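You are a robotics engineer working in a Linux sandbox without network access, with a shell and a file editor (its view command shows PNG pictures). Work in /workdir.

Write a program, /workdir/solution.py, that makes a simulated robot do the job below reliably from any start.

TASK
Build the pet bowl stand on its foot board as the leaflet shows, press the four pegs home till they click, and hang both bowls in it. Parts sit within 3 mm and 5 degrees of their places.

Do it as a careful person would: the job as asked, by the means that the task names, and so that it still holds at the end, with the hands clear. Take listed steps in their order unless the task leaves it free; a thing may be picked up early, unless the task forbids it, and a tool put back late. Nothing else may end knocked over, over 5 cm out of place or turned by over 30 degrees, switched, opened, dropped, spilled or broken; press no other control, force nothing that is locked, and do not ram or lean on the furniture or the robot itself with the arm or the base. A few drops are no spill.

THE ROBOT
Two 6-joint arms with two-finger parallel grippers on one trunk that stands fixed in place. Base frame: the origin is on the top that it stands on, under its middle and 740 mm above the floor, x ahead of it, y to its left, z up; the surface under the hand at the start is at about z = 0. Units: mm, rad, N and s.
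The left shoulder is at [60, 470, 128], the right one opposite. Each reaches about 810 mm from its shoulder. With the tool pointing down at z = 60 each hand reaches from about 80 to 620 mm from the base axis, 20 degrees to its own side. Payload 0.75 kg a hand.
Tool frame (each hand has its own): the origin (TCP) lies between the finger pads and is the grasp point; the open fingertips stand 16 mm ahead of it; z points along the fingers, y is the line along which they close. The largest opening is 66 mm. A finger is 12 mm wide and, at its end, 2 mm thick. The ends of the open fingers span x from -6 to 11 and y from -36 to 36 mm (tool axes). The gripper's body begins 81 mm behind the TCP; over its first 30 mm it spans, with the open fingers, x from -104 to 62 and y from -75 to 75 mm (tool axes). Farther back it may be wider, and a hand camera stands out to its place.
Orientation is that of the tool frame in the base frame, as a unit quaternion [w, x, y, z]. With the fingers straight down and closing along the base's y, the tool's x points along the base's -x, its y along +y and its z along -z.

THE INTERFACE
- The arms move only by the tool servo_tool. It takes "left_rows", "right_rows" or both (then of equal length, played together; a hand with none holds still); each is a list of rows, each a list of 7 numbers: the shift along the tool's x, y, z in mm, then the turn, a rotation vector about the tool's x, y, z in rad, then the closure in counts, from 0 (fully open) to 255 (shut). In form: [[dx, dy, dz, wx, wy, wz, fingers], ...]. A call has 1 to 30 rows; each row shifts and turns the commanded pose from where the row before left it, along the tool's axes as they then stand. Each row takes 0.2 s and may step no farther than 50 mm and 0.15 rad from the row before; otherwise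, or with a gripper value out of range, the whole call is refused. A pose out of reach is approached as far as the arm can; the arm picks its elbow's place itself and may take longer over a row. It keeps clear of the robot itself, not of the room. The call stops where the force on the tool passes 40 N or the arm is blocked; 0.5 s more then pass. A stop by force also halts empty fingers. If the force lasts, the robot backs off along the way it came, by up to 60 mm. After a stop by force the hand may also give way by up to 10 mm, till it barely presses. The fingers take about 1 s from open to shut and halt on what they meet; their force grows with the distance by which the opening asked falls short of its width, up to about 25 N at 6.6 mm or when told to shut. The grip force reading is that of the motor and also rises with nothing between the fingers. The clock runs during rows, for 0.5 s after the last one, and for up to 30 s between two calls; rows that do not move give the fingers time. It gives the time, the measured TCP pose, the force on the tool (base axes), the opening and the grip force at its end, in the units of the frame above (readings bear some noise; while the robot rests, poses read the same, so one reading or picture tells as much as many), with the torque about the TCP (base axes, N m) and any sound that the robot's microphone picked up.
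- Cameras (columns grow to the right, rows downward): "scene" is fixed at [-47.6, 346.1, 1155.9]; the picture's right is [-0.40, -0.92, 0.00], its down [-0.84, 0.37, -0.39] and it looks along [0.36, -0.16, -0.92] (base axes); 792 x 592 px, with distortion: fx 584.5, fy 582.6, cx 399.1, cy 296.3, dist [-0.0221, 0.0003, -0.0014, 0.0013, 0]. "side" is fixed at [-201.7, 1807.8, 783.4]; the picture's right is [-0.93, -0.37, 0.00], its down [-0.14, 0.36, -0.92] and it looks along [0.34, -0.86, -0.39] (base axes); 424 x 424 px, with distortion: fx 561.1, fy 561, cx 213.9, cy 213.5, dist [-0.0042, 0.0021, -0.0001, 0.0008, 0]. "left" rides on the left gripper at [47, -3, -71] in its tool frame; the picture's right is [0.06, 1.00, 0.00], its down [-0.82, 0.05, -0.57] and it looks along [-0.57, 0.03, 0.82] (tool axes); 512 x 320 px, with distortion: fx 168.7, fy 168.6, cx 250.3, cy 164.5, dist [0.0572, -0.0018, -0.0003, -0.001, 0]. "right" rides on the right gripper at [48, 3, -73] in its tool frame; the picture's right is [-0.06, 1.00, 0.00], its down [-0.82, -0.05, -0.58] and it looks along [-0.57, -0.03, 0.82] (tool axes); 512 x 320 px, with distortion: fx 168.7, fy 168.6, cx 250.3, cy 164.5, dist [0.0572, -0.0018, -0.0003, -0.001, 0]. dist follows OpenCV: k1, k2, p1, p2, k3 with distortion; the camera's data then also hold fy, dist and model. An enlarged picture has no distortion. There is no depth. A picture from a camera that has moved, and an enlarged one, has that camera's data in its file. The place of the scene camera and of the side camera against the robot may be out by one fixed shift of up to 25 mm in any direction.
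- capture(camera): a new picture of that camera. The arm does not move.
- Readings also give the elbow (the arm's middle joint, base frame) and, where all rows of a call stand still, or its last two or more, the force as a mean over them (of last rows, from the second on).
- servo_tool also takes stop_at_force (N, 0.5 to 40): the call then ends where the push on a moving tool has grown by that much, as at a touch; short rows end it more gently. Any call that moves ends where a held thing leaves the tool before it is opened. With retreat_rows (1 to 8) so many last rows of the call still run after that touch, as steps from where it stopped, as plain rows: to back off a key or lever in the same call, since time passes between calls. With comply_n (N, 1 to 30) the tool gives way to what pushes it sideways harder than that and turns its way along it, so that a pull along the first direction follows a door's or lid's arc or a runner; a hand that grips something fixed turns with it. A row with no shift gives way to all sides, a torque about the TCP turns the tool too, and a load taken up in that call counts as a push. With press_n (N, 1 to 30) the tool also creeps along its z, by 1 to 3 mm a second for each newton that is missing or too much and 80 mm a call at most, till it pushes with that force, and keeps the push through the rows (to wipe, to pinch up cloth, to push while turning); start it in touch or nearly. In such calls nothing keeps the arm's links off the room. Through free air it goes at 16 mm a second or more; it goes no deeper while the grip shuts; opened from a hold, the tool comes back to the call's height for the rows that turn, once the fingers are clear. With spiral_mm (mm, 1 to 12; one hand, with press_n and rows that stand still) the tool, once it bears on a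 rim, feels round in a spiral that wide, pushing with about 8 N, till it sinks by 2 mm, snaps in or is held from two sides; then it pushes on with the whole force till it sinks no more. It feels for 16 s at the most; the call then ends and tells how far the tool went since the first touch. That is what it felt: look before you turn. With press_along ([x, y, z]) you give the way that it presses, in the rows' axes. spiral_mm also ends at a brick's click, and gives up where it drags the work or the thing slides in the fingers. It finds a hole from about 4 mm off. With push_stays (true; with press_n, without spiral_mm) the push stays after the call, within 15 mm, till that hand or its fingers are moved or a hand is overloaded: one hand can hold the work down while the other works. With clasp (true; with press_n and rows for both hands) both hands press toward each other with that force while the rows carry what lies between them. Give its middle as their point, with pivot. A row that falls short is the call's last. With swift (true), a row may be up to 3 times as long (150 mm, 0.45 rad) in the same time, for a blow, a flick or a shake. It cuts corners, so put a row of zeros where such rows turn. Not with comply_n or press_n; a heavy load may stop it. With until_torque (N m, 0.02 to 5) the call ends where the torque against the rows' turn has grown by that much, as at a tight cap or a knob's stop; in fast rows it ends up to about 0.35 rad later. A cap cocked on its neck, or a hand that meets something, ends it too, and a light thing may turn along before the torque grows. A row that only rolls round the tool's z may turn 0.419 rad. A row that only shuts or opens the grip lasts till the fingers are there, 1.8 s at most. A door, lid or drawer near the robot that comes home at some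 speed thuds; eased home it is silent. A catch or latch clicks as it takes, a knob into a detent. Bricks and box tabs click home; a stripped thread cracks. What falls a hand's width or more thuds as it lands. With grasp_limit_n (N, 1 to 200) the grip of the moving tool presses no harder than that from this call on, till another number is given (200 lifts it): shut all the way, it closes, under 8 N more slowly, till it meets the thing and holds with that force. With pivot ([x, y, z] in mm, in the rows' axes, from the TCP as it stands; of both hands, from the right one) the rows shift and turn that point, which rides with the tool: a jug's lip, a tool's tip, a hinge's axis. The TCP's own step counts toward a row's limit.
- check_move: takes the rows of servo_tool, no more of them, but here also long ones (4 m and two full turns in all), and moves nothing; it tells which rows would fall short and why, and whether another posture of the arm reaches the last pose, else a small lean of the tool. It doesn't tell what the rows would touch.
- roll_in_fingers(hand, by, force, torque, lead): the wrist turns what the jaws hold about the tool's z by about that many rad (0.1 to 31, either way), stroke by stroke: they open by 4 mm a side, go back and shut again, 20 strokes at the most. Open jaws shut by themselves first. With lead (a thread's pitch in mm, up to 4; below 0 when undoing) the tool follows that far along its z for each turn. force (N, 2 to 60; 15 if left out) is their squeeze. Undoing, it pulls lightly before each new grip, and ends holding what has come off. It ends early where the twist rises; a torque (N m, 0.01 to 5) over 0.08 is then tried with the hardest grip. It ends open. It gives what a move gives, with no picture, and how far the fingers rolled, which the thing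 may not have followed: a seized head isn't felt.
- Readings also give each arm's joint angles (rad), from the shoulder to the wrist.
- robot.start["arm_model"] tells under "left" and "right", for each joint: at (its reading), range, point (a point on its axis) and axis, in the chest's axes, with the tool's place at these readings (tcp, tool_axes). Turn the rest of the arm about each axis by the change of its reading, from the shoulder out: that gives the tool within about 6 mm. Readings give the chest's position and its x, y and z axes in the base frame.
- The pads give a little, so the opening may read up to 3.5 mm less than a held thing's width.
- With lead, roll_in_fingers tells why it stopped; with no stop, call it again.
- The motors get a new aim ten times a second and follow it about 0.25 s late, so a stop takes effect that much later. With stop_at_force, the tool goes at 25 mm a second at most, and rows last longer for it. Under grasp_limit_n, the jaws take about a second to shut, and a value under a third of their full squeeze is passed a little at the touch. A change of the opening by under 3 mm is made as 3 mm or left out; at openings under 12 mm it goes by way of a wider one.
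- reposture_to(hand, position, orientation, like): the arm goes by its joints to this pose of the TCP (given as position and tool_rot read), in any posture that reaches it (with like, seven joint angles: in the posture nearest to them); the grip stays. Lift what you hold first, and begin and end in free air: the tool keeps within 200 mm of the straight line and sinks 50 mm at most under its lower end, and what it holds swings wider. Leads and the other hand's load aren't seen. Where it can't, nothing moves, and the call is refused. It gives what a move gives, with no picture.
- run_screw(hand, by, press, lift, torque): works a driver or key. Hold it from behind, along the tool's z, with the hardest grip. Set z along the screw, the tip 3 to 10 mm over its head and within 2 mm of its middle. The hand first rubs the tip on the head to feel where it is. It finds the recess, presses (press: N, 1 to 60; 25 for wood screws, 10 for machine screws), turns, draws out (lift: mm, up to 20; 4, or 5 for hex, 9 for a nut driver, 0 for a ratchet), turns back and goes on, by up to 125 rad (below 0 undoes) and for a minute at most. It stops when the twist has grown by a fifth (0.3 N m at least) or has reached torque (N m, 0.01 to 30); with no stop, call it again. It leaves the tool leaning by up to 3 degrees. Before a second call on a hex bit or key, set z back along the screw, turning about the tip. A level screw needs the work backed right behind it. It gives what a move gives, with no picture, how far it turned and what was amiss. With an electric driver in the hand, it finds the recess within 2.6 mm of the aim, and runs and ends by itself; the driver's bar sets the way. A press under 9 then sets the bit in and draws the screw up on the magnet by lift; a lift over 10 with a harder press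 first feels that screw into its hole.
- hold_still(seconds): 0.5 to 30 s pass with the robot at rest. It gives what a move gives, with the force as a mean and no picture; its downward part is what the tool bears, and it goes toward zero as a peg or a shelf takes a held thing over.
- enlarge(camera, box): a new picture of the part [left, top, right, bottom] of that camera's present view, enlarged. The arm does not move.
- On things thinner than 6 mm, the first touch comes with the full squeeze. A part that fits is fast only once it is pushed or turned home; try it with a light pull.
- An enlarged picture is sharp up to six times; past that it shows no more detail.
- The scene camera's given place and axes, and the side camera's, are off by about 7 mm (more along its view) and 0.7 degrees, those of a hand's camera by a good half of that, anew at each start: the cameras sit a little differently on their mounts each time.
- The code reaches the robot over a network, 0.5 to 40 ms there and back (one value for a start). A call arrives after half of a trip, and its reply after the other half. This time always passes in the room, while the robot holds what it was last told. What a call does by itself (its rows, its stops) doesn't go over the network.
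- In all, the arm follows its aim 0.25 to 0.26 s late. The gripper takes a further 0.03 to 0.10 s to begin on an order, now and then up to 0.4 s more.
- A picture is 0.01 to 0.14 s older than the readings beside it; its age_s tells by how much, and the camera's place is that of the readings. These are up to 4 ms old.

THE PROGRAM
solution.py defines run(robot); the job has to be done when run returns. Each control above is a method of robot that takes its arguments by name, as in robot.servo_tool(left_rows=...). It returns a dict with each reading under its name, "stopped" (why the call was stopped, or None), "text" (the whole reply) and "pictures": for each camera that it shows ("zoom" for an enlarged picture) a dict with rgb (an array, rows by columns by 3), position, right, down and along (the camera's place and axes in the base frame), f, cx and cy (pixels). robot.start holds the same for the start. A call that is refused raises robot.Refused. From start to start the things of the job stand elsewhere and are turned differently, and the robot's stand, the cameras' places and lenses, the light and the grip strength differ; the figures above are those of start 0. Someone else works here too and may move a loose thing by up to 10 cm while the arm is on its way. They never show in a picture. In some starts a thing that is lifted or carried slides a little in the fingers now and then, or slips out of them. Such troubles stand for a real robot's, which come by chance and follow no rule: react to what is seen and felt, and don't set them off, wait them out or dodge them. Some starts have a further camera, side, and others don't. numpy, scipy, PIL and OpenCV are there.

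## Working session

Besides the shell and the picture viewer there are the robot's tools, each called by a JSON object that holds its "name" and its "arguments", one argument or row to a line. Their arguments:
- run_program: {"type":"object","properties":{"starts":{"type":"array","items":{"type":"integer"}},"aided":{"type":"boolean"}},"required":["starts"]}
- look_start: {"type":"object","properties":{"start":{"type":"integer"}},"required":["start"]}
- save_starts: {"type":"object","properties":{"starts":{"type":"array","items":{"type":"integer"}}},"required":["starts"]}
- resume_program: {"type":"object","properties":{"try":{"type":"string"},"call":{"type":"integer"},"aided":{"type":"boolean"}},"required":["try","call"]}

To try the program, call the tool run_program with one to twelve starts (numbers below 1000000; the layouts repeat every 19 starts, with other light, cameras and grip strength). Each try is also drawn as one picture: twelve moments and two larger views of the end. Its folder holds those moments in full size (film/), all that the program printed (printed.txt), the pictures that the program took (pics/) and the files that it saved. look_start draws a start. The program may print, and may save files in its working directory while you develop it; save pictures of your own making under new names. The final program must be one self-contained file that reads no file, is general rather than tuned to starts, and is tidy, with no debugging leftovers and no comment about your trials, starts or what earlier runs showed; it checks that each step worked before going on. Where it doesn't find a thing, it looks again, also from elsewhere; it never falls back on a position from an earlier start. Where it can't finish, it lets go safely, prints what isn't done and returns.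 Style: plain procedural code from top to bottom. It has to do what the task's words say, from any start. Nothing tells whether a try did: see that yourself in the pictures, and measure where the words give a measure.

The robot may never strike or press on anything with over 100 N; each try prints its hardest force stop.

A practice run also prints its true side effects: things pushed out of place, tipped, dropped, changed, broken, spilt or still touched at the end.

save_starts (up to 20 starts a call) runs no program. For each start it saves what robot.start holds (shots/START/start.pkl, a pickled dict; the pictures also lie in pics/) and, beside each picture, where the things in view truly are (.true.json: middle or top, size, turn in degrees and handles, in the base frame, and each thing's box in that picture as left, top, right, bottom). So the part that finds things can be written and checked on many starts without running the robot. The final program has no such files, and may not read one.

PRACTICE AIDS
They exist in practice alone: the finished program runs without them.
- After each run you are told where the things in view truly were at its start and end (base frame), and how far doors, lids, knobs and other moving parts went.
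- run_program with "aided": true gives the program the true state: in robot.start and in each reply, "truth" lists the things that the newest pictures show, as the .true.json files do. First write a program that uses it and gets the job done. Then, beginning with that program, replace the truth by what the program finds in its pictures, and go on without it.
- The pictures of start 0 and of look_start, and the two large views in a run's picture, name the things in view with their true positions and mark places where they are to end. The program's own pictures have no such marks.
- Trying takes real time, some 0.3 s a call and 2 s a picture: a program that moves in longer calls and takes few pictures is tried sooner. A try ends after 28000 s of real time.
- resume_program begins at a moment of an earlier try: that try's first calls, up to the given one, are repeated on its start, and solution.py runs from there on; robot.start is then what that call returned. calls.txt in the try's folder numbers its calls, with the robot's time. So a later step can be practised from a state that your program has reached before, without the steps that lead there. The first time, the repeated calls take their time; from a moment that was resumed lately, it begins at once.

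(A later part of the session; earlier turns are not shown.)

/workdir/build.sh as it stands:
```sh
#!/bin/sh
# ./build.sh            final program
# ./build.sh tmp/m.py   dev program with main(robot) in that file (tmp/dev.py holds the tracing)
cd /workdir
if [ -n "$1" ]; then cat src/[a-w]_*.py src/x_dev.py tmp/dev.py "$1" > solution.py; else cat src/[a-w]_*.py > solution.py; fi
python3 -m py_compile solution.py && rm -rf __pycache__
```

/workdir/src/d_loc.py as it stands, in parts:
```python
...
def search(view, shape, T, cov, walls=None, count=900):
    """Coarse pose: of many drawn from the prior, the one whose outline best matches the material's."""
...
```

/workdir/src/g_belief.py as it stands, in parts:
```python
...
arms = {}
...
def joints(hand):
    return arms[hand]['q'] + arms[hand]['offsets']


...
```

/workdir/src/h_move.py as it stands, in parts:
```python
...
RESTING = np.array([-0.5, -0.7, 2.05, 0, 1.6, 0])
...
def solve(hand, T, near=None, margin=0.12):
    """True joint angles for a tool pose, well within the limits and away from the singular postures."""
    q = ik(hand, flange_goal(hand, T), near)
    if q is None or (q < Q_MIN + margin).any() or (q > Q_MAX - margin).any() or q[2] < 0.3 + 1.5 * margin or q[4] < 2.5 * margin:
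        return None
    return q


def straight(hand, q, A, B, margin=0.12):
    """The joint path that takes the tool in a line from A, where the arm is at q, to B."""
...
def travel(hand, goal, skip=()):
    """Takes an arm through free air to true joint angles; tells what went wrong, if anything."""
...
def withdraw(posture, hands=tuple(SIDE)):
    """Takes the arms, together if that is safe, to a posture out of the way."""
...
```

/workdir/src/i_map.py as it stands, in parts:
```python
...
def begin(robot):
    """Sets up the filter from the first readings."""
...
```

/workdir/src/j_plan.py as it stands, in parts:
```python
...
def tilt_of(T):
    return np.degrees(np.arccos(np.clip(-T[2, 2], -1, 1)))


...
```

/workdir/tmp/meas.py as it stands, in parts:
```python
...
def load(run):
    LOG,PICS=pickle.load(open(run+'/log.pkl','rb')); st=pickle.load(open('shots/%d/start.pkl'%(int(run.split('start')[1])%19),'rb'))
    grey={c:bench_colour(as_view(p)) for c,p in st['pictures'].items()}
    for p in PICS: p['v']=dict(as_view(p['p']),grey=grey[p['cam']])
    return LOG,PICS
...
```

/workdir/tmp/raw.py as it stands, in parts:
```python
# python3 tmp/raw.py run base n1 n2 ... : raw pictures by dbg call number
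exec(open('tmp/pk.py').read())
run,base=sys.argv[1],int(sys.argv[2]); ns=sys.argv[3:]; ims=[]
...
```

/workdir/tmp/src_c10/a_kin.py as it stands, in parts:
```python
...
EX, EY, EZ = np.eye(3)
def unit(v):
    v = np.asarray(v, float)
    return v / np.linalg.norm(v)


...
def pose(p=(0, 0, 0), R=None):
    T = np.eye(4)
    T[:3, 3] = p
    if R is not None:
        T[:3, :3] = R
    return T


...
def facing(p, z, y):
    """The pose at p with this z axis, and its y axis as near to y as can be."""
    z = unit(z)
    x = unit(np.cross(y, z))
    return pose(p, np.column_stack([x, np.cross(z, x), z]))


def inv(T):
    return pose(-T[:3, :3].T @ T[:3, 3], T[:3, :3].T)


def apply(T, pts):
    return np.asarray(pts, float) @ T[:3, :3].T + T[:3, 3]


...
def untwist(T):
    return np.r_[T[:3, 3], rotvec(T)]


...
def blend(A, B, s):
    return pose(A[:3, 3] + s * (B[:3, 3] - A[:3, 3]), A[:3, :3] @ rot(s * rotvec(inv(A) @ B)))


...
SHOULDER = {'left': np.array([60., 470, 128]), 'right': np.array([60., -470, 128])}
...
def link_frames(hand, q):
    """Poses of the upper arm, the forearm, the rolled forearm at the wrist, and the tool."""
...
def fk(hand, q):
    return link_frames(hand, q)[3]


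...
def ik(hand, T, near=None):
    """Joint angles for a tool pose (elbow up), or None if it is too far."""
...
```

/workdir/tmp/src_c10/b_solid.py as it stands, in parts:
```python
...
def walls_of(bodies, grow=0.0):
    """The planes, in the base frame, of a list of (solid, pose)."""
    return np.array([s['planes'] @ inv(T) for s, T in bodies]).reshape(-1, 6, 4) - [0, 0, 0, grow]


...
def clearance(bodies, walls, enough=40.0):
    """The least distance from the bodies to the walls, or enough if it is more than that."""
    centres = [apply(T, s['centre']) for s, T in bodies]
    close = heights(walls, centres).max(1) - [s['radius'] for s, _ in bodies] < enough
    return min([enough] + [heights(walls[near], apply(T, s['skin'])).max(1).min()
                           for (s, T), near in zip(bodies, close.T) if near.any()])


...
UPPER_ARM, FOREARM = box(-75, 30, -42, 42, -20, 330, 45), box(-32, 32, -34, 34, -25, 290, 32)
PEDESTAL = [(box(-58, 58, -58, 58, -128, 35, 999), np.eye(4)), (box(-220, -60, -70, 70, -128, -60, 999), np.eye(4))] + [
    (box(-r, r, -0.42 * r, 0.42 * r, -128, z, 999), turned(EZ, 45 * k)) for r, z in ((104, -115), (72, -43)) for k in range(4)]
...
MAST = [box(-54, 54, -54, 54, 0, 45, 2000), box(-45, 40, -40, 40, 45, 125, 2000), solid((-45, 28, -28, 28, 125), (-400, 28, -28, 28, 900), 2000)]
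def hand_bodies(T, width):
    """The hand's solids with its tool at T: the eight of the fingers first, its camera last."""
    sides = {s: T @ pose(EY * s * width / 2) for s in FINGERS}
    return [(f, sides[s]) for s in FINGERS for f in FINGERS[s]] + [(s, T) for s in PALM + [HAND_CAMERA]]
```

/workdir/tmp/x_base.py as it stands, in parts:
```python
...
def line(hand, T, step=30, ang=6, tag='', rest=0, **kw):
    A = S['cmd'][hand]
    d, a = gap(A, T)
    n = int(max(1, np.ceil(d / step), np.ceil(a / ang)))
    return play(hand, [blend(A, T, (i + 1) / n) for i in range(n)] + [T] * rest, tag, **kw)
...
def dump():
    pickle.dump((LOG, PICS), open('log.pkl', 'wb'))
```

```bash
cd /workdir; python3 - <<'E'
import pickle,numpy as np,glob,re
np.set_printoptions(suppress=True,precision=2,linewidth=180)
for f in sorted(glob.glob('runs/*/calls.pkl')):
    try: c=pickle.load(open(f,'rb'))
    except Exception as e: continue
    hits=[(n,r) for n,(k,kw,r) in enumerate(c,1) if isinstance(r,dict) and 'out of reach' in r.get('text','')]
    if hits:
        n,r=hits[0]; t=re.findall(r'.*out of reach.*',r['text'])[0]; h=t.split()[0]
        print(f[5:-10],len(hits),n,t[55:150],r[h+'_position'],np.array(r[h+'_joint angles']), r['stopped'])
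print([k for k in r.keys()])
E
sed -n 40,110p src/b_solid.py; cat src/x_dev.py
```

```text
032_start194 31 276 an: row 1 (row 1: the arm would meet the robot's body; short by 10.0 mm and 0.0 rad) [205.0, -424.7, 78.1] [ 0.72 -0.21  0.    2.46 -0.32  1.4   2.67] None
032_start195 10 169 an: row 3 (row 3: the arm would meet the robot's body; short by 11.0 mm and 0.0 rad) [216.2, -445.3, 66.9] [ 0.13 -0.54  0.    2.63  0.03  1.05  1.56] None
['stopped', 'text', 't', 'left_position', 'left_tool_rot', 'left_contact_force', 'left_moment', 'left_gripper_width', 'left_grip_force', 'left_joint angles', 'left_elbow', 'right_position', 'right_tool_rot', 'right_contact_force', 'right_moment', 'right_gripper_width', 'right_grip_force', 'right_joint angles', 'right_elbow', 'right hand out of reach, approached as far as the arm can', "right joints allow a turn about the tool's z of", 'chest position', 'chest axes', 'pictures']


def screened(walls, pts, eye):
    """Which points the walls hide from the eye."""
    if walls is None or not len(walls) or not len(pts):
        return np.zeros(len(pts), bool)
    a, b = heights(walls, pts), heights(walls, [eye])
    t = a / np.where(np.abs(a - b) < 1e-9, 1e-9, a - b)
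    enter, leave = np.where(a > 0, t, 0).max(1), np.where(b > 0, t, 1).min(1)
    return ((enter < leave) & ~((a > 0) & (b > 0)).any(1)).any(0)


FINGERS = {s: [solid((a, b, *sorted((s * c, s * d)), z0), (e, f, *sorted((s * g, s * h)), z1), step)
               for a, b, c, d, z0, e, f, g, h, z1, step in ((-10.3, 13.3, 0, 13.4, -10, -0.7, 9.4, 0, 1.5, 16.3, 4.5),
                                                            (-20, 19.5, 2, 25.5, -36, -10.3, 13.3, 0, 13.4, -10, 9),
                                                            (-26, 30.5, 4, 28, -52, -20, 19.5, 2, 25.5, -36, 12),
                                                            (-26, 30.5, 5, 28, -82, -26, 30.5, 4, 28, -52, 14))] for s in (1, -1)}
PALM = [box(-24, 24, -76, 76, -106, -81, 16), box(-106, -30, -24, 24, -140, -88, 18), box(-36, 30, -34, 34, -225, -106, 22)]
HAND_CAMERA = box(22, 66, -13, 13, -94, -66)
UPPER_ARM, FOREARM = box(-75, 30, -42, 42, -20, 330, 45), box(-32, 32, -34, 34, -25, 290, 32)
PEDESTAL = [(box(-58, 58, -58, 58, -128, 35, 999), np.eye(4)), (box(-220, -60, -70, 70, -128, -60, 999), np.eye(4))] + [
    (box(-r, r, -0.42 * r, 0.42 * r, -128, z, 999), turned(EZ, 45 * k)) for r, z in ((104, -115), (72, -43)) for k in range(4)]
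BENCH_TOP, NEXT_BENCH = box(-900, 1500, -1500, 1500, -100, 0, 2000), box(60, 1500, -1500, -660, 0, 260, 2000)
MAST = [box(-54, 54, -54, 54, 0, 45, 2000), box(-45, 40, -40, 40, 45, 125, 2000), solid((-45, 28, -28, 28, 125), (-400, 28, -28, 28, 900), 2000)]


def hand_bodies(T, width):
    """The hand's solids with its tool at T: the eight of the fingers first, its camera last."""
    sides = {s: T @ pose(EY * s * width / 2) for s in FINGERS}
    return [(f, sides[s]) for s in FINGERS for f in FINGERS[s]] + [(s, T) for s in PALM + [HAND_CAMERA]]


# ================================================================ DEV ONLY
import pickle, time, os, sys, traceback, copy
np.set_printoptions(suppress=True, linewidth=200, precision=1)
DEV = dict(calls=[], n=0, out=None, t0=time.process_time(), w0=time.time())
def log(*a):
    if DEV['out'] is None: DEV['out'] = open('dbg.txt', 'w')
    print('%3d %5.0f' % (DEV['n'], state['reply']['t'] if state else 0), *a, file=DEV['out'], flush=True)
def tw(T):
    x = untwist(T); return np.r_[x[:3], np.degrees(x[3:])]
def sd(C):
    x = np.sqrt(np.abs(np.diag(C))); return np.r_[x[:3], np.degrees(x[3:])]
class Rec:
    def __init__(s, robot): s.r = robot; s.start = robot.start; s.Refused = robot.Refused
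    def __getattr__(s, k):
        def f(**kw):
            r = getattr(s.r, k)(**kw); DEV['n'] += 1
            DEV['calls'].append((k, kw, {a: b if a != 'pictures' else {c: {x: y for x, y in p.items() if x != 'rgb'} for c, p in b.items()} for a, b in r.items()}))
            if 'text' in r and not r.get('pictures'):
                head = [l for l in r['text'].split('\n') if not l.startswith(('t:', 'left', 'right', 'chest', 'stops so', 'truth'))]
                if head: log('REPLY', k, head)
            if r.get('truth'): DEV['truth'] = r['truth']
            return r
        return f
def overlay(view, shape, T, colour, walls=None):
    k = 2 if view['rgb'].shape[1] <= 512 else 1
    if 'dbg' not in view:
        view['dbg'] = cv2.resize(view['rgb'].clip(0, 255).astype(np.uint8), None, fx=k, fy=k); view['n'] = DEV['n']
    for u in edges_in_view(view, shape, T, walls)[3]:
        x, y = np.round((u + .5) * k - .5).astype(int); view["dbg"][y:y + 2, x:x + 2] = colour
    os.makedirs('dbg', exist_ok=True); cv2.imwrite('dbg/%03d.jpg' % view['n'], view['dbg'][..., ::-1], [cv2.IMWRITE_JPEG_QUALITY, 92, cv2.IMWRITE_JPEG_SAMPLING_FACTOR, cv2.IMWRITE_JPEG_SAMPLING_FACTOR_444])
_observe, _fit = observe, fit_shape
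def fit_shape(view, shape, T, cov, walls, *a):
    r = _fit(view, shape, T, cov, walls, *a); DEV['fit'] = (r, walls, shape); return r
def observe(view, name, *a, **k):
    DEV['fit'] = None; X, _, C = relative(name, view['frame']); T = locate(name); V = locate(view['frame'])
    ok = _observe(view, name, *a, **k)
    if DEV['fit']:
        (U, post, share), walls, shape = DEV['fit']; v = dict(view, T=V)
        if not ok: overlay(v, shape, T, (255, 0, 255), walls)
        overlay(v, shape, U, (0, 0, 255) if ok else (255, 0, 0), walls); view['dbg'], view['n'] = v['dbg'], v['n']
        DEV.setdefault('obs', []).append(dict(n=DEV['n'], name=name, frame=view['frame'], V=V, T=T, C=C, walls=walls, backdrop=view.get('backdrop'), ok=ok, U=U, share=share))
        log('   obs', view['frame'][:5], name, ok, '%.2f' % share, tw(inv(T) @ U), 'prior', sd(C))
    return ok
def checkpoint(tag):
    pickle.dump(({k: v for k, v in state.items() if k != 'robot'}, things, arms, DEV['n']), open('ck_%d.pkl' % DEV['n'], 'wb')); log('CHECKPOINT', tag)
def restore(robot, path):
    s, t, a, DEV['n'] = pickle.load(open(path, 'rb'))
    for d, e in ((state, s), (things, t), (arms, a)): d.clear(); d.update(e)
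    state['robot'] = robot; state.setdefault('clicks', 0); [things[n].setdefault('handled', 0) for n in parts()]
    if 'left_position' in robot.start: note_reply(robot.start)
def report():
    for n in parts(): log('  part', n, locate(n)[:3, 3], locate(n)[2, :3], things[n]['parent'], 'LOST' if things[n]['lost'] else '')
    for h in SIDE: log('  arm', h, np.degrees(arms[h]['offsets']), 'base', tw(inv(pose(SHOULDER[h])) @ things[h + ' base']['T'] @ pose(SHOULDER[h])), 'mount', tw(inv(arms[h]['mount']) @ things[h + ' camera']['T']), 'lag', (arms[h]['lag'] * 1e3).round().astype(int).tolist())
def traced(name):
    f = globals()[name]
    def g(*a, **k):
        t = time.process_time(); r = f(*a, **k)
        short = lambda x: x if isinstance(x, (str, bool, int, type(None))) else round(float(x), 1) if isinstance(x, (float, np.floating)) else bool(x) if isinstance(x, np.bool_) else '.'
        log(name, *[short(x) for x in a], '->', short(r), 'cpu %.1f' % (time.process_time() - t) if time.process_time() - t > .5 else ''); return r
    globals()[name] = g
job = run
def run(robot):
    robot = Rec(robot)
    try:
        main(robot)
    except Enough:
        pass
    except Exception:
        log(traceback.format_exc()); print(traceback.format_exc()[-600:])
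    finally:
        pickle.dump(DEV['calls'], open('calls.pkl', 'wb')); pickle.dump(DEV.get('obs', []), open('obs.pkl', 'wb'))
        if state: report(); checkpoint('end')
        print('seated', len(state.get('seated', ())) - 1, 'cpu %.0f wall %.0f' % (time.process_time() - DEV['t0'], time.time() - DEV['w0']))
```

```bash
cd /workdir; cat tmp/dev.py; cat tmp/m.py; awk '$1>=145' runs/032_start195/dbg.txt | grep -v " obs scene" | cut -c1-170 | head -120
```

```text
for n in ('survey','look_for','calibrate','travel','settle_twin','close_in','take','slide','watch','insert','insert_rail','lay_on','pick','pass_on','put_down','place','grip','make_sure','set_aside','centre','astray','enter'): traced(n)
def where(hand=None):
    n=DEV.get('name'); i=DEV.get('seat')
    if n is None or i is None: return ''
    return (str(misfit(n,i)[::3 if 'bowl' in n else 1].round(1).tolist()).replace(',',''),tw(inv(seat_pose(i))@locate(n))[3:])+(('F',state['reply'][hand+'_contact_force']) if hand else ())
_settle,_dip,_bear,_feel,_slide,_lu,_lg,_fo,_ins,_press,_plan=settle,dip,bear_down,feel_in,slide,line_up,let_go,feet_out,inspect,press,plan
def settle(hand,T,point,within,*a):
    n=DEV['n']; m0=shortfall(hand,T,point); r=_settle(hand,T,point,within,*a); m=shortfall(hand,T,point)
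    log('  settle',r,DEV['n']-n,np.r_[m0[:3],np.degrees(m0[3:])],'->',np.r_[m[:3],np.degrees(m[3:])]); return r
def dip(hand,point,d):
    r=_dip(hand,point,d); log('  dip %.1f'%d,r or '',*where(hand)); return r
def bear_down(hand,T,point,f,*a):
    r=_bear(hand,T,point,f,*a); log('  bear',f,r,'short',shortfall(hand,T,point)[:3],'tilt %.0f'%tilt_of(T),'F',state['reply'][hand+'_contact_force']); return r
def feel_in(hand,*a):
    t=state['reply']['t']; r=_feel(hand,*a); log('  feel',*a,r,'%.1f s'%(state['reply']['t']-t),*where(hand)); return r
def slide(hand,*a,**k):
    r=_slide(hand,*a,**k)
    if k.get('free') is False and held(hand): log('  slid',r or '',*where(hand))
    return r
def line_up(hand,*a):
    r=_lu(hand,*a); log('  lined',a[-1][0].round(),'tilt %.0f'%tilt_of(locate(hand)),*where()); return r
def let_go(hand,*a):
    log('  letgo',*where(hand)); return _lg(hand,*a)
def feet_out(hand,*a):
    r=_fo(hand,*a); log('  out',r[0].astype(int),int(r[1]),*where()); return r
def inspect(hand,name,index):
    r=_ins(hand,name,index); log('  inspect',r,*where(),'sd',sd(relative(name,'board')[2])); return r
def press(hand,name,index):
    r=_press(hand,name,index); log('  pressed',r); return r
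class Enough(Exception): pass
_next=next_step
def next_step():
    checkpoint('plan'); kind=kind_due()
    if sum(state['mishaps'].values())>DEV.get('cap',3) or kind==DEV.get('until'): raise Enough
    t=time.process_time(); step=_next()
    if step is None: log('NO PLAN',kind); print('no plan',kind); return
    log('STEP',*[v for k,v in step.items() if k in ('do','hand','name','seat','chain','opening')],'%.1f'%step['cost'],'cpu %.0f'%(time.process_time()-t)); DEV['seat']=step.get('seat'); DEV['name']=held(step['hand'])
    return step
def stepper(k,f):
    def g(step):
        r=f(step)
        if k=='place' and not r: log('SEATED')
        if r and r!='turned otherwise': print(step.get('name') or DEV['name'],k,r[:40])
        return r
    return g
STEPS={k:stepper(k,f) for k,f in {'pick':pick,'pass':pass_on,'put down':put_down,'place':place}.items()}
def resume(robot,*runs):
    import glob
    best=[]
    for f in [f for run in runs for f in glob.glob('/workdir/runs/%s*/ck_*.pkl'%run)]:
        r=pickle.load(open(f,'rb'))[0]['reply']; dt=robot.start['t']-r['t']
        if -0.2<dt<60: best.append((0.02*dt+sum(np.abs(np.subtract(r[h+'_position'],robot.start.get(h+'_position',r[h+'_position']))).max() for h in SIDE),f))
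    print('resume',min(best)); restore(robot,min(best)[1])
def main(robot):
    if robot.start['t'] < 1: return job(robot)
    resume(robot, '028'); state['mishaps'].clear(); DEV['cap'] = 2
    build(); withdraw(RESTING)
145   188   inspect True [[-0.7 -0.4 4.7]] [ 0.1 -0.5 -0.3] sd [0.3 0.3 0.3 0.3 0.3 0.6]
146   188 settle_twin . leg 1 -> False 
147   188 settle_twin . leg 1 -> False 
148   188 settle_twin . leg 1 -> False 
148   188 astray leg 1 4 -> False 
149   194 travel right . -> None 
150   195 travel left . -> None 
151   195    obs left  board True 0.93 [ 1.5  0.3  0.6  0.2  0.2 -0.1] prior [0.6 0.6 0.6 0.2 0.1 0.1]
151   195    obs left  leg 1 True 0.70 [ 0.7  0.3 -0.2 -0.1 -0.3 -0.1] prior [0.3 0.3 0.5 0.3 0.3 0.6]
151   195    obs left  long rail 1 True 0.98 [ 0.6 -0.1  0.   0.  -0.1  0. ] prior [0.3 0.3 0.4 0.2 0.1 0.1]
151   195    obs left  long rail 2 True 0.81 [ 0.1  0.   0.2  0.  -0.2  0.1] prior [0.3 0.3 0.4 0.2 0.1 0.1]
152   197 grip left 0 -> 0.0 
153   199 slide left . 0.1 -> None 
154   199    obs left  board True 0.86 [ 0.5  0.2 -0.   0.   0.1 -0. ] prior [0.4 0.5 0.5 0.1 0.1 0.1]
154   199    obs left  leg 1 True 0.81 [ 1.3 -0.1 -0.9 -0.1  0.6 -0. ] prior [0.2 0.3 0.5 0.2 0.2 0.5]
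154   199    obs left  long rail 1 True 0.80 [ 0.8 -0.3  0.1  0.  -0.1 -0. ] prior [0.3 0.3 0.4 0.2 0.1 0.1]
154   199    obs left  long rail 2 True 0.94 [ 0.2 -0.1  0.1  0.  -0.1  0. ] prior [0.2 0.3 0.4 0.1 0.1 0.1]
155   200   settle True 1 [ 1.1 -0.  -3.6  0.2 -0.1  0. ] -> [ 0.6 -0.5 -0.5 -0.3 -0.5 -0.1]
156   201   dip 4.0  [[0.4 -0.5 4.6]] [-0.  -0.2 -0.2] F [-3.6, 3.4, 0.1]
157   203   bear 8 None short [-0.2  0.5 -1.6] tilt 0 F [2.1, -2.0, 25.1]
158   204   bear 16 None short [-0.1  0.5 -1.5] tilt 0 F [3.3, -3.6, 31.7]
159   206 slide left . 0.2 -> None 
160   208 grip left 66 -> 65.8 
160   208   pressed left
161   208    obs left  board True 0.95 [ 0.8 -0.4  0.7  0.2  0.2 -0. ] prior [1.3 1.4 1.1 0.3 0.3 0.3]
161   208    obs left  leg 1 True 0.98 [ 1.4 -0.4 -3.2  0.2  0.6 -0.4] prior [1.  1.1 3.8 1.5 5.  2. ]
161   208    obs left  long rail 1 True 0.97 [ 0.1  0.1  0.1  0.  -0.   0. ] prior [0.7 0.6 0.5 0.2 0.1 0.2]
161   208    obs left  long rail 2 True 0.81 [ 0.1  0.1  0.1  0.  -0.1  0.1] prior [0.3 0.4 0.5 0.2 0.1 0.1]
162   208   inspect True [[0.7 -0.4 0.4]] [ 0.   0.6 -0.3] sd [0.3 0.4 0.8 0.4 0.4 0.8]
163   208 settle_twin . leg 1 -> False 
164   208 settle_twin . leg 1 -> False 
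165   208 settle_twin . leg 1 -> False 
165   208 astray leg 1 4 -> False 
165   208 make_sure left leg 1 4 -> None cpu 1.3
165   208 place . -> None cpu 3.5
165   208 SEATED
165   208 CHECKPOINT plan
165   208 STEP pick right leg 4 58 [('right', 58), ('left', 41)] 1.2 cpu 0
166   213 travel left . -> None 
167   216 travel right . -> None 
168   216    obs right leg 4 True 0.97 [-1.3 -0.6  3.9  0.1  0.5  0.1] prior [1.  1.  1.1 0.3 0.3 0.3]
168   216 settle_twin . leg 4 -> False 
169   217 slide right . 0.4 -> None 
170   217    obs right leg 4 True 1.00 [-0.2 -0.2  0.2  0.1  0.3 -0.1] prior [0.4 0.4 0.4 0.2 0.3 0.3]
171   219 slide right . 0.1 -> None 
172   219    obs right leg 4 True 0.97 [ 0.  -0.   0.1  0.   0.  -0.1] prior [0.3 0.2 0.2 0.2 0.2 0.3]
177   223   settle False 5 [  4.1   2.5 -42.5  -0.1  -0.3  -0.1] -> [  22.9    9.1 -150.1   -0.3   -8.7   -0.3]
177   223 close_in right leg 4 . 58 -> None 
178   225 grip right 0 -> 0.0 
178   225 take right leg 4 . -> False 
179   227 grip right 58 -> 58.4 
180   229 slide right . 0.3 -> None 
180   229 pick . -> missed 
180   229 CHECKPOINT plan
180   229 STEP pick right leg 4 58 [('right', 63), ('left', 41)] 1.3 cpu 0
181   235 travel right . -> None 
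182   235    obs right leg 4 True 0.94 [ 0.1 -0.1 -0.  -0.1 -0.6 -0.1] prior [1.  5.1 5.1 8.  0.6 0.6]
182   235 settle_twin . leg 4 -> False 
183   237 slide right . 0.4 -> None 
184   237    obs right leg 4 True 0.92 [-0.1 -0.2  0.2  0.  -0.  -0. ] prior [0.5 0.5 0.5 0.3 0.3 0.5]
185   239 slide right . 0.1 -> None 
186   239    obs right leg 4 True 0.92 [-0.1  0.  -0.   0.  -0.1 -0.1] prior [0.3 0.3 0.3 0.2 0.3 0.5]
191   244   settle False 5 [ 10.9   4.8 -67.4  -0.3   0.2  -0.2] -> [  33.1   21.5 -277.     0.1   -4.9   -1.7]
191   244 close_in right leg 4 . 58 -> None 
192   245 grip right 0 -> 0.0 
192   245 take right leg 4 . -> False 
193   247 grip right 58 -> 57.6 
193   247 slide right . 0.3 -> out of reach 
194   248 slide right . 0.3 -> None 
194   248 pick . -> missed 
194   248 CHECKPOINT plan
194   248 STEP pick right leg 2 48 [('right', 58), ('left', 41)] 1.4 cpu 1
196   253 travel right . -> None 
198   253 settle_twin . leg 2 -> False 
201   266 slide right . 0.4 -> None 
202   266    obs right leg 2 False 0.58 [-1.  -1.6  0.9  0.1  0.   0.2] prior [1.1 1.3 1.  0.3 0.3 0.3]
202   266    obs right leg 2 False 0.67 [-0.9 -0.2  0.3 -2.  -0.1  0.1] prior [ 2.3 12.1 12.   8.   2.   2. ]
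202   266 close_in right leg 2 . 48 -> not there 
202   266 pick . -> not there 
206   277 travel right . -> None 
215   277 enter . leg . . -> leg 2 
216   277 settle_twin . leg 2 -> True 
216   277 survey . -> . cpu 2.5
216   277 look_for . -> None cpu 2.5
216   277 CHECKPOINT plan
216   277 STEP pick right leg 3 48 [('right', 58), ('left', 41)] 1.4 cpu 1
217   284 travel left . -> None 
217   284 travel right . -> no free way 
217   284 close_in right leg 3 . 48 -> no free way 
217   284 pick . -> no free way 
217   284 CHECKPOINT plan
217   284 STEP pick right leg 2 48 [('right', 63), ('left', 41)] 1.4 cpu 0
217   284 travel right . -> no free way 
217   284 close_in right leg 2 . 48 -> no free way 
217   284 pick . -> no free way 
217   284 CHECKPOINT plan
217   284 STEP pick right leg 3 48 [('right', 63), ('left', 41)] 1.4 cpu 0
217   284 travel right . -> no free way 
217   284 close_in right leg 3 . 48 -> no free way 
217   284 pick . -> no free way 
217   284 CHECKPOINT plan
217   284   part board [328.8 101.7  11.6] [-0.  0.  1.] None 
217   284   part holder [545.1 112.6  10. ] [-0. -0.  1.] None 
217   284   part long rail 1 [452.1 102.1  13.9] [0. 0. 1.] None 
217   284   part long rail 2 [496.9 101.1  13.9] [0. 0. 1.] None 
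217   284   part end rail 1 [459.2 591.6  14. ] [0. 0. 1.] None 
217   284   part top [439.6 418.9   7.4] [-0.  0.  1.] None 
217   284   part leg 1 [258.1 244.4  60.6] [ 0. -0.  1.] board 
217   284   part leg 2 [ 371.7 -323.4   15. ] [1. 0. 0.] None 
217   284   part cross rail [ 633.7 -233.3   10. ] [-0. -0.  1.] None 
217   284   part leg 3 [ 426.1 -336.1   15. ] [1. 0. 0.] None 
217   284   part end rail 2 [175.1 210.9  14. ] [-0. -0.  1.] None 
217   284   part leg 4 [ 208.  -425.7   15.3] [ 1.  0. -0.] None 
217   284   part bowl 1 [ 279.3 -165.6   20.4] [-0. -0.  1.] None 
217   284   part bowl 2 [ 443.9 -176.6   20.5] [ 0. -0.  1.] None 
217   284   part peg 1 [541.1 179.3  25.1] [0. 0. 1.] None 
217   284   part peg 2 [ 565.6 -198.7    7.3] [-1.   0.   0.2] None 
217   284   part peg 3 [ 521.2 -255.2    7.4] [-1.  -0.   0.2] None 
217   284   part peg 4 [483.3 279.    7.1] [-1.  -0.   0.2] None 
217   284   arm left [ 0.   0.   0.4 -0.6  0.3 -0.6] base [ 1.  -3.   1.7  0.2 -0.2 -0.2] mount [ 0.1 -1.4 -4.6 -0.2  0.5 -0.1] lag [[2, 0, 3, 0], [3, -21, 7, 9], [-2, -2
```

```bash
cd /workdir; python3 - <<'E'
import pickle,numpy as np
np.set_printoptions(suppress=True,precision=2,linewidth=180)
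c=pickle.load(open('runs/032_start195/calls.pkl','rb'))
for n in range(190,218):
    k,kw,r=c[n-1]
    if k=='servo_tool' or k=='reposture_to': print(n,k,len(kw.get('right_rows',[])),r['right_position'],np.array(r['right_joint angles']),r['stopped'], r['right_contact_force'], [v[:90] for a,v in r.items() if 'reach' in a])
E
cat src/a_kin.py | sed -n 1,200p | grep -n "def \|Q_M"
```

```text
190 servo_tool 2 [182.8, -454.7, 263.5] [ 0.1  -0.7   0.    2.05  0.01  1.9  -1.62] None [-2.5, 0.1, -6.0] []
191 servo_tool 2 [180.9, -458.0, 303.5] [ 0.08 -0.68  0.    1.9   0.01  2.01 -1.65] None [-4.2, 0.9, -6.8] []
192 servo_tool 1 [181.1, -458.0, 304.0] [ 0.07 -0.68  0.    1.9   0.02  2.02 -1.65] None [-3.4, 1.1, -6.0] []
193 servo_tool 1 [181.1, -458.4, 303.9] [ 0.07 -0.68  0.    1.9   0.01  2.02 -1.65] None [0.2, -1.6, 2.7] []
194 servo_tool 6 [184.6, -463.6, 360.6] [ 0.03 -0.58  0.    1.64  0.01  2.19 -1.7 ] None [-3.1, 1.6, -6.8] ['row 2 (row 2: joint 5 at its end (1 is at the shoulder); short by 9.0 mm and 0.0 rad)']
195 servo_tool 30 [185.0, -464.4, 364.9] [ 0.02 -0.58  0.    1.62  0.02  2.19 -1.71] None [-3.2, 0.5, -7.0] ['row 1 (row 1: joint 5 at its end (1 is at the shoulder); short by 28.0 mm and 0.07 rad)']
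196 servo_tool 10 [372.4, -488.3, 181.0] [-0.23 -0.58  0.    2.5   0.62  0.49 -2.02] None [-0.7, 0.1, 3.8] []
199 servo_tool 30 [350.4, -441.4, 208.1] [-0.31 -0.53  0.    2.31  0.75  1.03 -3.06] None [-5.7, 1.0, -3.8] ['row 8 (row 8: joint 6 at its end (1 is at the shoulder); short by 4.0 mm and 0.105 rad)']
200 servo_tool 30 [322.1, -459.7, 120.9] [ 0.3  -0.67  0.    2.73 -0.86  0.47  0.28] None [-0.9, -1.4, 1.3] []
201 servo_tool 18 [300.9, -472.5, 63.0] [ 0.4  -0.39  0.    2.69 -0.83  0.7   1.23] None [-5.7, -2.5, -1.1] []
203 servo_tool 30 [447.7, -475.7, 662.7] [-0.08  0.08  0.    0.29  0.12  1.4  -0.24] None [-3.4, 0.3, -7.7] ['row 24 (row 24: the arm is stretched; short by 17.0 mm and 0.035 rad)']
204 servo_tool 6 [449.9, -477.8, 661.1] [-0.08  0.1   0.    0.27  0.12  1.41 -0.24] None [-3.2, -0.5, -5.3] ['row 1 (row 1: the arm is stretched; short by 41.0 mm and 0.087 rad)']
205 servo_tool 30 [212.6, -377.0, 491.5] [-1.53 -0.96  0.    1.91  1.84  2.2  -1.59] None [-2.6, -2.3, 4.5] ['row 7 (row 7: joint 5 at its end (1 is at the shoulder); short by 26.0 mm and 0.07 rad)']
206 servo_tool 12 [360.7, -596.0, 725.5] [-0.83  0.02  0.    0.28  0.79  1.31 -0.48] None [-2.8, 0.1, -5.9] ['row 8 (row 8: the arm is stretched; short by 11.0 mm and 0.017 rad)']
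217 servo_tool 0 [361.0, -595.7, 726.2] [-0.83  0.04  0.    0.24  0.78  1.32 -0.47] None [-1.1, 0.2, -2.8] []
13:def unit(v):
18:def rot(v):
22:def rotvec(R):
26:def pose(p=(0, 0, 0), R=None):
34:def turned(axis, degrees):
38:def facing(p, z, y):
45:def inv(T):
49:def apply(T, pts):
53:def wrap(a):
57:def twist(x):
61:def untwist(T):
65:def adjoint(T):
73:def blend(A, B, s):
77:def gap(A, B):
83:def doubt(shift, turn):
88:def spread(T, shift, turn, frame=None):
100:Q_MIN = np.array([-3.054, -1.815, 0.035, -3.054, -1.833, -3.054])
101:Q_MAX = np.array([3.054, 1.222, 3.107, 3.054, 2.199, 3.054])
104:def link_frames(hand, q):
114:def fk(hand, q):
118:def jacobian(hand, q, point=(0, 0, 0)):
126:def ik(hand, T, near=None):
146:def read_pose(reply, hand):
151:def read_joints(reply, hand):
```

```bash
cd /workdir; cp tmp/m.py tmp/m_job.py; cat > tmp/m2.py <<'E'
def main(robot):
    begin(robot); withdraw(RESTING); hand='right'; rng=np.random.default_rng(1); out=[]
    T0=facing((300,-330,200),-EZ,EY); travel(hand,solve(hand,T0)); A=arms[hand]['aim']
    while len(out)<500:
        mast=len(out)%3==0; c=np.zeros(3) if mast else SHOULDER[hand]*[1,1,0]
        a=rng.uniform(-1.3,0.3) if mast else rng.uniform(-0.6,1.9); u=np.array([np.cos(a),np.sin(a),0]); z=rng.uniform(15,100 if len(out)%4 else 300)
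        d=-EZ+rng.normal(0,0.4,3)*[1,1,0]; y=rng.normal(size=3)
        B,C=facing(c+u*280+EZ*z,d,y),facing(c+u*(40 if mast else 90)+EZ*z,d,y)
        q=solve(hand,B)
        if q is None or tilt_of(B)>53 or straight(hand,joints(hand),A,B) is None: continue
        rows=[[float(v) for v in untwist(inv(P)@Q)]+[0] for P,Q in ((A,B),(B,C))]
        r=robot.check_move(right_rows=rows); out.append((mast,B,C,q,r['text']))
    pickle.dump(out,open('probe.pkl','wb'))
    print(out[0][-1][:400],out[1][-1][:400])
E
./build.sh tmp/m2.py; sed -i 's/if head: log/if head and k != "check_move": log/' src/x_dev.py; ./build.sh tmp/m2.py
```

```text
(no output)
```

{"name": "run_program", "arguments": {
  "starts": [4]
}}

```text
start 4: the program ran to its end; ended at 17 s after 505 calls; force stops 0; side effects: none; picture: runs/033_start4/film.png
truly, at the start (base frame, mm): foot board middle [283.0, -15.0, 12.0], turned 91.0 degrees; stand leg middle [210.0, -451.0, 15.0], turned 179.0 degrees; stand leg middle [302.0, -460.0, 15.0], turned -168.0 degrees; stand leg middle [362.0, -436.0, 15.0], turned -159.0 degrees; stand leg middle [447.0, -461.0, 15.0], turned -136.0 degrees; long rail middle [434.0, -14.0, 14.0], turned -80.0 degrees; end rail middle [265.0, 493.0, 14.0], turned -93.0 degrees; long rail middle [501.0, 19.0, 14.0], turned -87.0 degrees; end rail middle [490.0, 487.0, 14.0], turned 158.0 degrees; narrow cross rail middle [625.0, -447.0, 10.0], turned 0.0 degrees; two-hole stand top middle [397.0, 295.0, 7.0], turned -2.0 degrees; steel pet bowl middle [274.0, -275.0, 20.0], turned -92.0 degrees; steel pet bowl middle [455.0, -271.0, 20.0], turned -95.0 degrees; dark peg middle [555.0, 165.0, 7.0], turned 16.0 degrees; dark peg middle [440.0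, -178.0, 7.0], turned 133.0 degrees; dark peg middle [579.0, -319.0, 7.0], turned -42.0 degrees
truly, at the end (base frame, mm): foot board middle [283.0, -15.0, 12.0], turned 91.0 degrees; stand leg middle [210.0, -451.0, 15.0], turned 179.0 degrees; stand leg middle [302.0, -460.0, 15.0], turned -168.0 degrees; stand leg middle [362.0, -436.0, 15.0], turned -159.0 degrees; stand leg middle [447.0, -461.0, 15.0], turned -136.0 degrees; long rail middle [434.0, -14.0, 14.0], turned -80.0 degrees; end rail middle [265.0, 493.0, 14.0], turned -93.0 degrees; long rail middle [501.0, 19.0, 14.0], turned -87.0 degrees; end rail middle [490.0, 487.0, 14.0], turned 158.0 degrees; narrow cross rail middle [625.0, -447.0, 10.0], turned 0.0 degrees; two-hole stand top middle [397.0, 295.0, 7.0], turned -2.0 degrees; steel pet bowl middle [274.0, -275.0, 20.0], turned -92.0 degrees; steel pet bowl middle [455.0, -271.0, 20.0], turned -95.0 degrees; dark peg middle [555.0, 165.0, 7.0], turned 16.0 degrees; dark peg middle [440.0, -178.0, 7.0], turned 133.0 degrees; dark peg middle [579.0, -319.0, 7.0], turned -42.0 degrees
right hand would fall short: row 2 (row 2: the arm would meet the robot's body; short by 70.0 mm and 0.0 rad; no clear posture reaches the last pose from here) right hand would fall short: row 2 (row 2: the arm would meet the robot's body; short by 53.0 mm and 0.0 rad; no clear posture reaches the last pose from here)
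seated 0 cpu 2 wall 53
```

```bash
cd /workdir; cat > tmp/t.py <<'E'
exec(open('tmp/pk.py').read())
import re,collections
D=pickle.load(open('runs/033_start4/probe.pkl','rb')); hand='right'
print(collections.Counter(re.sub(r'[\d.]+','#',d[-1])[:110] for d in D).most_common(8))
ped=walls_of([(s,pose(SHOULDER[hand])@U) for s,U in PEDESTAL]); mastw=walls_of([(s,np.eye(4)) for s in MAST])
rows=[]
for mast,B,C,q,t in D:
    m=re.search(r'row 2 \(row 2: the arm would meet the robot.s body; short by ([\d.]+) mm',t)
    if not m or 'row 1' in t: continue
    L=np.linalg.norm(C[:3,3]-B[:3,3]); T=blend(B,C,1-float(m[1])/L); q=ik(hand,T,q)
    if q is None: continue
    hb=hand_bodies(T,66); up,fore,_,_=link_frames(hand,q)
    w=mastw if mast else ped
    c=[clearance(hb[:8],w,99),clearance(hb[8:9],w,99),clearance(hb[9:10],w,99),clearance(hb[10:11],w,99),clearance(hb[11:],w,99),clearance(hb,walls_of([(UPPER_ARM,up)]),99)]
    rows.append([mast,*c,T[2,3],*q,*T[:3,3]]); 
R=np.array(rows); np.save('tmp/probe.npy',R); pickle.dump(rows,open('tmp/probe_rows.pkl','wb'))
for m in (0,1):
    S=R[R[:,0]==m]; mn=S[:,1:6].min(1); print(m,len(S),'min clearance pct',np.percentile(mn,[0,10,50,90,97,100]))
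    for j,nm in enumerate(['fingers','palm','motor','wrist','camera']):
        s=S[S[:,1:6].argmin(1)==j]
        if len(s): print('  ',nm,len(s),np.percentile(s[:,1+j],[0,10,50,90,100]),'upper',np.percentile(s[:,6],[0,50,100]))
    print(S[np.argsort(-mn)[:12],1:].round(1))
E
python3 tmp/t.py
```

```text
[("right hand would fall short: row # (row #: the arm would meet the robot's body; short by # mm and # rad; no cl", 421), ('every row is in reach', 62), ('right hand would fall short: row # (row #: joint # at its end (# is at the shoulder); short by # mm and # rad;', 14), ("right hand would fall short: row # (row #: the arm would meet the robot's body; short by # mm and # rad; anoth", 1), ("right hand would fall short: row # (row #: the arm can't take that pose from this posture; short by # mm and #", 1), ("right hand would fall short: row #, # (row #: the arm would meet the robot's body; short by # mm and # rad; no", 1)]
0 282 min clearance pct [-31.52 -11.79  17.14  28.85  32.31  38.68]
   fingers 130 [-17.46   4.88  21.95  30.92  38.68] upper [ 1.57 69.57 99.  ]
   palm 53 [-18.34   2.02  17.26  24.53  28.42] upper [ 5.55 53.94 82.34]
   motor 47 [-31.52 -21.24  -1.05  19.68  30.79] upper [-4.37 22.72 79.71]
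   wrist 5 [-5.71 -0.39 16.86 20.82 22.53] upper [26.46 52.5  66.83]
   camera 47 [-23.51 -12.48   7.82  20.65  30.73] upper [-1.05 33.23 67.64]
[[  38.7   59.3   88.9   82.1   46.8   73.5   93.3    1.6   -0.3    2.4    0.1    1.4    0.4   33.8 -330.4   93.3]
 [  37.8   54.9   78.4   84.5   61.6   79.6   72.3    0.    -0.2    2.4   -0.1    1.4   -0.9  209.7 -490.    72.3]
 [  35.    55.5   99.    96.1   68.8   89.8   83.5   -0.3   -0.2    2.4    0.     1.5    0.6  205.  -512.2   83.5]
 [  34.8   52.4   63.7   76.9   80.7   77.3   59.3   -0.2   -0.2    2.5    0.1    1.3    1.8  206.7 -478.9   59.3]
 [  34.8   71.3   97.9   86.9   53.5   72.8   79.4    1.8   -0.2    2.4   -0.1    1.5    0.7   43.9 -336.    79.4]
 [  33.7   52.7   41.6   77.8   82.9   63.1   70.7    0.5   -0.1    2.4   -0.     1.5    2.8  185.6 -412.9   70.7]
 [  33.6   65.3   78.1   92.2   86.7   95.4   68.7   -0.4   -0.     2.3   -0.     1.5   -2.2  202.7 -525.3   68.7]
 [  33.1   46.7   54.9   77.4   75.3   73.1   67.2    0.2   -0.3    2.5   -0.2    1.3   -1.8  212.6 -481.    67.2]
 [  32.7   35.3   87.2   59.7   36.6   64.5   95.5   -0.1   -0.5    2.5   -0.2    1.3   -0.7  202.6 -513.1   95.5]
 [  31.9   46.4   82.    85.5   67.2   69.9   88.9    0.1   -0.3    2.4    0.     1.4    1.   202.  -452.8   88.9]
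 [  31.5   68.5   92.1   93.8   75.4   99.    39.1    0.5    0.2    2.3   -0.     1.5    1.6  196.  -397.7   39.1]
 [  31.4   61.2   93.2   91.2   60.    93.    68.7    2.     0.     2.4   -0.3    1.5   -0.2   56.9 -320.    68.7]]
1 140 min clearance pct [-27.9  -26.88 -16.18  -6.02  -1.55   0.78]
   fingers 51 [-27.89 -17.63 -11.85  -4.14   0.78] upper [94.02 99.   99.  ]
   palm 21 [-27.9  -26.29 -17.91  -9.99  -7.24] upper [99. 99. 99.]
   motor 35 [-27.57 -26.99 -17.34 -12.19  -3.04] upper [99. 99. 99.]
   wrist 19 [-27.9  -27.76 -26.44 -19.4  -16.39] upper [99. 99. 99.]
   camera 14 [-26.85 -26.5  -22.74 -12.    -6.65] upper [99. 99. 99.]
[[   0.8   15.1   37.4   33.2   59.1   99.    33.4    1.5    0.2    2.2    0.7    0.6    0.1   26.9  -84.8   33.4]
 [   0.7   37.5   77.3   42.6    4.7   99.    47.     1.4    0.4    1.7    0.4    1.1    1.1   70.5  -35.7   47. ]
 [  -0.6    8.    61.1   53.1   48.6   99.    24.     1.3    0.6    1.5    0.4    1.1    2.4   94.5   10.1   24. ]
 [  -1.2   13.7   71.1   49.3   26.6   99.    35.2    1.4    0.8    1.1    0.3    1.8    0.6   89.1  -40.8   35.2]
 [  -1.2   18.2   62.9   65.7   57.2   99.    33.3    1.3    0.5    1.6    0.5    1.2    2.8   90.8  -31.2   33.3]
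 [  33.8   24.3   -3.    10.6   63.8   99.    27.3    1.5    0.5    1.7    0.2    1.6   -0.2   53.5 -149.7   27.3]
 [  -4.1   18.9   51.8   53.8   56.7   99.    47.3    1.3    0.4    1.7    0.6    1.1    2.6   73.9  -21.8   47.3]
 [  -4.7    7.8   42.5   30.6   39.7   99.    57.     1.4    0.2    2.     0.5    0.5    2.4   91.    -1.5   57. ]
 [  -5.1    3.6   34.7   34.5   55.9   99.    46.6    1.7    0.1    2.1   -0.1    0.7    1.4   44.5  -85.1   46.6]
 [  -5.1   25.6   75.9   43.     1.2   99.    20.1    1.4    0.5    1.6    0.5    1.1    0.7   73.8  -13.5   20.1]
 [  -5.2   -0.8   40.9    0.3   -3.5   99.    41.     1.6    0.9    0.9   -0.5    1.9    0.7  128.8   -7.3   41. ]
 [  -5.6   13.    -5.4   28.3   56.3   99.    21.6    1.4    0.5    1.7    0.5    0.8   -1.5   80.4   10.1   21.6]]
```

```bash
cd /workdir; cat > tmp/t.py <<'E'
exec(open('tmp/pk.py').read())
R=np.load('tmp/probe.npy'); R=R[R[:,0]==0]; hand='right'; S=SHOULDER[hand]
Ts=[fk(hand,q) for q in R[:,8:14]]
from scipy.optimize import least_squares
def dist(T,p):
    w,top,a,b,x,r2=p
    pts=apply(T,[(x,s*w,a) for s in(1,-1)]+[(0,0,z) for z in np.linspace(b,-200,12)])
    d=np.hypot(np.linalg.norm(pts[:,:2]-S[:2],axis=1),np.maximum(pts[:,2]-top,0))
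    d[2:]-=r2
    return d.min()
for p0 in ([36,150,0,-60,0,20],[36,100,10,-30,0,0],[60,130,-90,0,0,0]):
    f=lambda p:np.array([dist(T,p[1:])-p[0] for T in Ts])
    s=least_squares(f,[110]+p0,loss='soft_l1',f_scale=3); print(s.x,np.percentile(f(s.x),[0,3,10,50,90,97,100]))
rad=np.array([np.linalg.norm(T[:2,3]-S[:2]) for T in Ts]); out=np.array([T[:2,2]@unit(T[:3,3]*[1,1,0]-S*[1,1,0])[:2] for T in Ts]); z=R[:,7]
for lo,hi in((-1,-.3),(-.3,-.1),(-.1,.1),(.1,.3),(.3,.5),(.5,1)):
    for zl,zh in((0,45),(45,100),(100,300)):
        m=(out>lo)&(out<=hi)&(z>zl)&(z<=zh)
        if m.any(): print(lo,hi,zl,zh,m.sum(),np.percentile(rad[m],[0,50,100]))
E
python3 tmp/t.py
```

```text
[ 141.9    35.49   27.14  -14.94 -142.17    1.85   66.57] [-44.55 -17.78  -9.6   -0.18  10.36  14.38  19.04]
[ 141.93   35.53   27.25  -15.17 -142.63    1.8    66.76] [-44.84 -17.78  -9.62  -0.23  10.29  14.46  19.17]
[161.86  36.84  22.01 -53.11  16.66  -1.86 -25.34] [-30.87 -17.78 -11.27  -0.07  13.08  25.68  50.35]
-1 -0.3 0 45 18 [134. 153. 162.]
-1 -0.3 45 100 47 [101. 143. 159.]
-0.3 -0.1 0 45 25 [123. 159. 175.]
-0.3 -0.1 45 100 40 [ 94. 148. 166.]
-0.3 -0.1 100 300 2 [107. 108. 109.]
-0.1 0.1 0 45 13 [130. 167. 181.]
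-0.1 0.1 45 100 36 [117.  147.5 177. ]
-0.1 0.1 100 300 1 [111. 111. 111.]
0.1 0.3 0 45 23 [148. 177. 209.]
0.1 0.3 45 100 30 [118. 151. 184.]
0.3 0.5 0 45 11 [191. 207. 235.]
0.3 0.5 45 100 27 [131. 186. 241.]
0.3 0.5 100 300 3 [110. 118. 135.]
0.5 1 0 45 3 [234. 234. 248.]
0.5 1 45 100 3 [186. 208. 212.]
```

```bash
cd /workdir; cat > tmp/t.py <<'E'
exec(open('tmp/pk.py').read())
R=np.load('tmp/probe.npy'); R=R[R[:,0]==0]; hand='right'; S=SHOULDER[hand]*[1,1,0]
Ts=[fk(hand,q) for q in R[:,8:14]]
from scipy.optimize import least_squares
import matplotlib; matplotlib.use('Agg'); import matplotlib.pyplot as plt
E
python3 -c "import matplotlib" 2>&1 | tail -1; cat > tmp/t.py <<'E'
exec(open('tmp/pk.py').read())
R=np.load('tmp/probe.npy'); R=R[R[:,0]==0]; hand='right'; S=SHOULDER[hand]*[1,1,0]
Ts=[fk(hand,q) for q in R[:,8:14]]
ims=[]
def skin(T,sl): return np.vstack([apply(U,s['skin']) for s,U in hand_bodies(T,66)[sl]])-S
for sl in (slice(0,8),slice(8,9),slice(9,10),slice(11,12)):
    a=np.zeros((450,450),np.float32); b=np.zeros((450,450),np.float32)
    for T in Ts:
        P=skin(T,sl); m=np.zeros((450,450),np.uint8)
        for r,z in zip(np.hypot(P[:,0],P[:,1]),P[:,2]): cv2.circle(m,(int(2*r),int(440-2*z)),3,1,-1)
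        a+=m; m[:]=0
        for x,y,z in P:
            if z<60: cv2.circle(m,(int(225-1.2*y),int(300-1.2*x)),2,1,-1)
        b+=m
    ims.append(np.vstack([a,b]))
im=(np.log1p(np.hstack(ims))*70).clip(0,255).astype(np.uint8); im=cv2.cvtColor(im,cv2.COLOR_GRAY2BGR)
for k in range(4):
    for r in (50,100,150): cv2.line(im,(450*k+2*r,0),(450*k+2*r,450),(0,200,0),1); cv2.circle(im,(450*k+225,750),int(1.2*r),(0,200,0),1)
for z in (0,50,100,150,200): cv2.line(im,(0,440-2*z),(1800,440-2*z),(0,200,0),1)
cv2.imwrite('tmp/o.png',im)
E
python3 tmp/t.py
```

```text
ModuleNotFoundError: No module named 'matplotlib'
```

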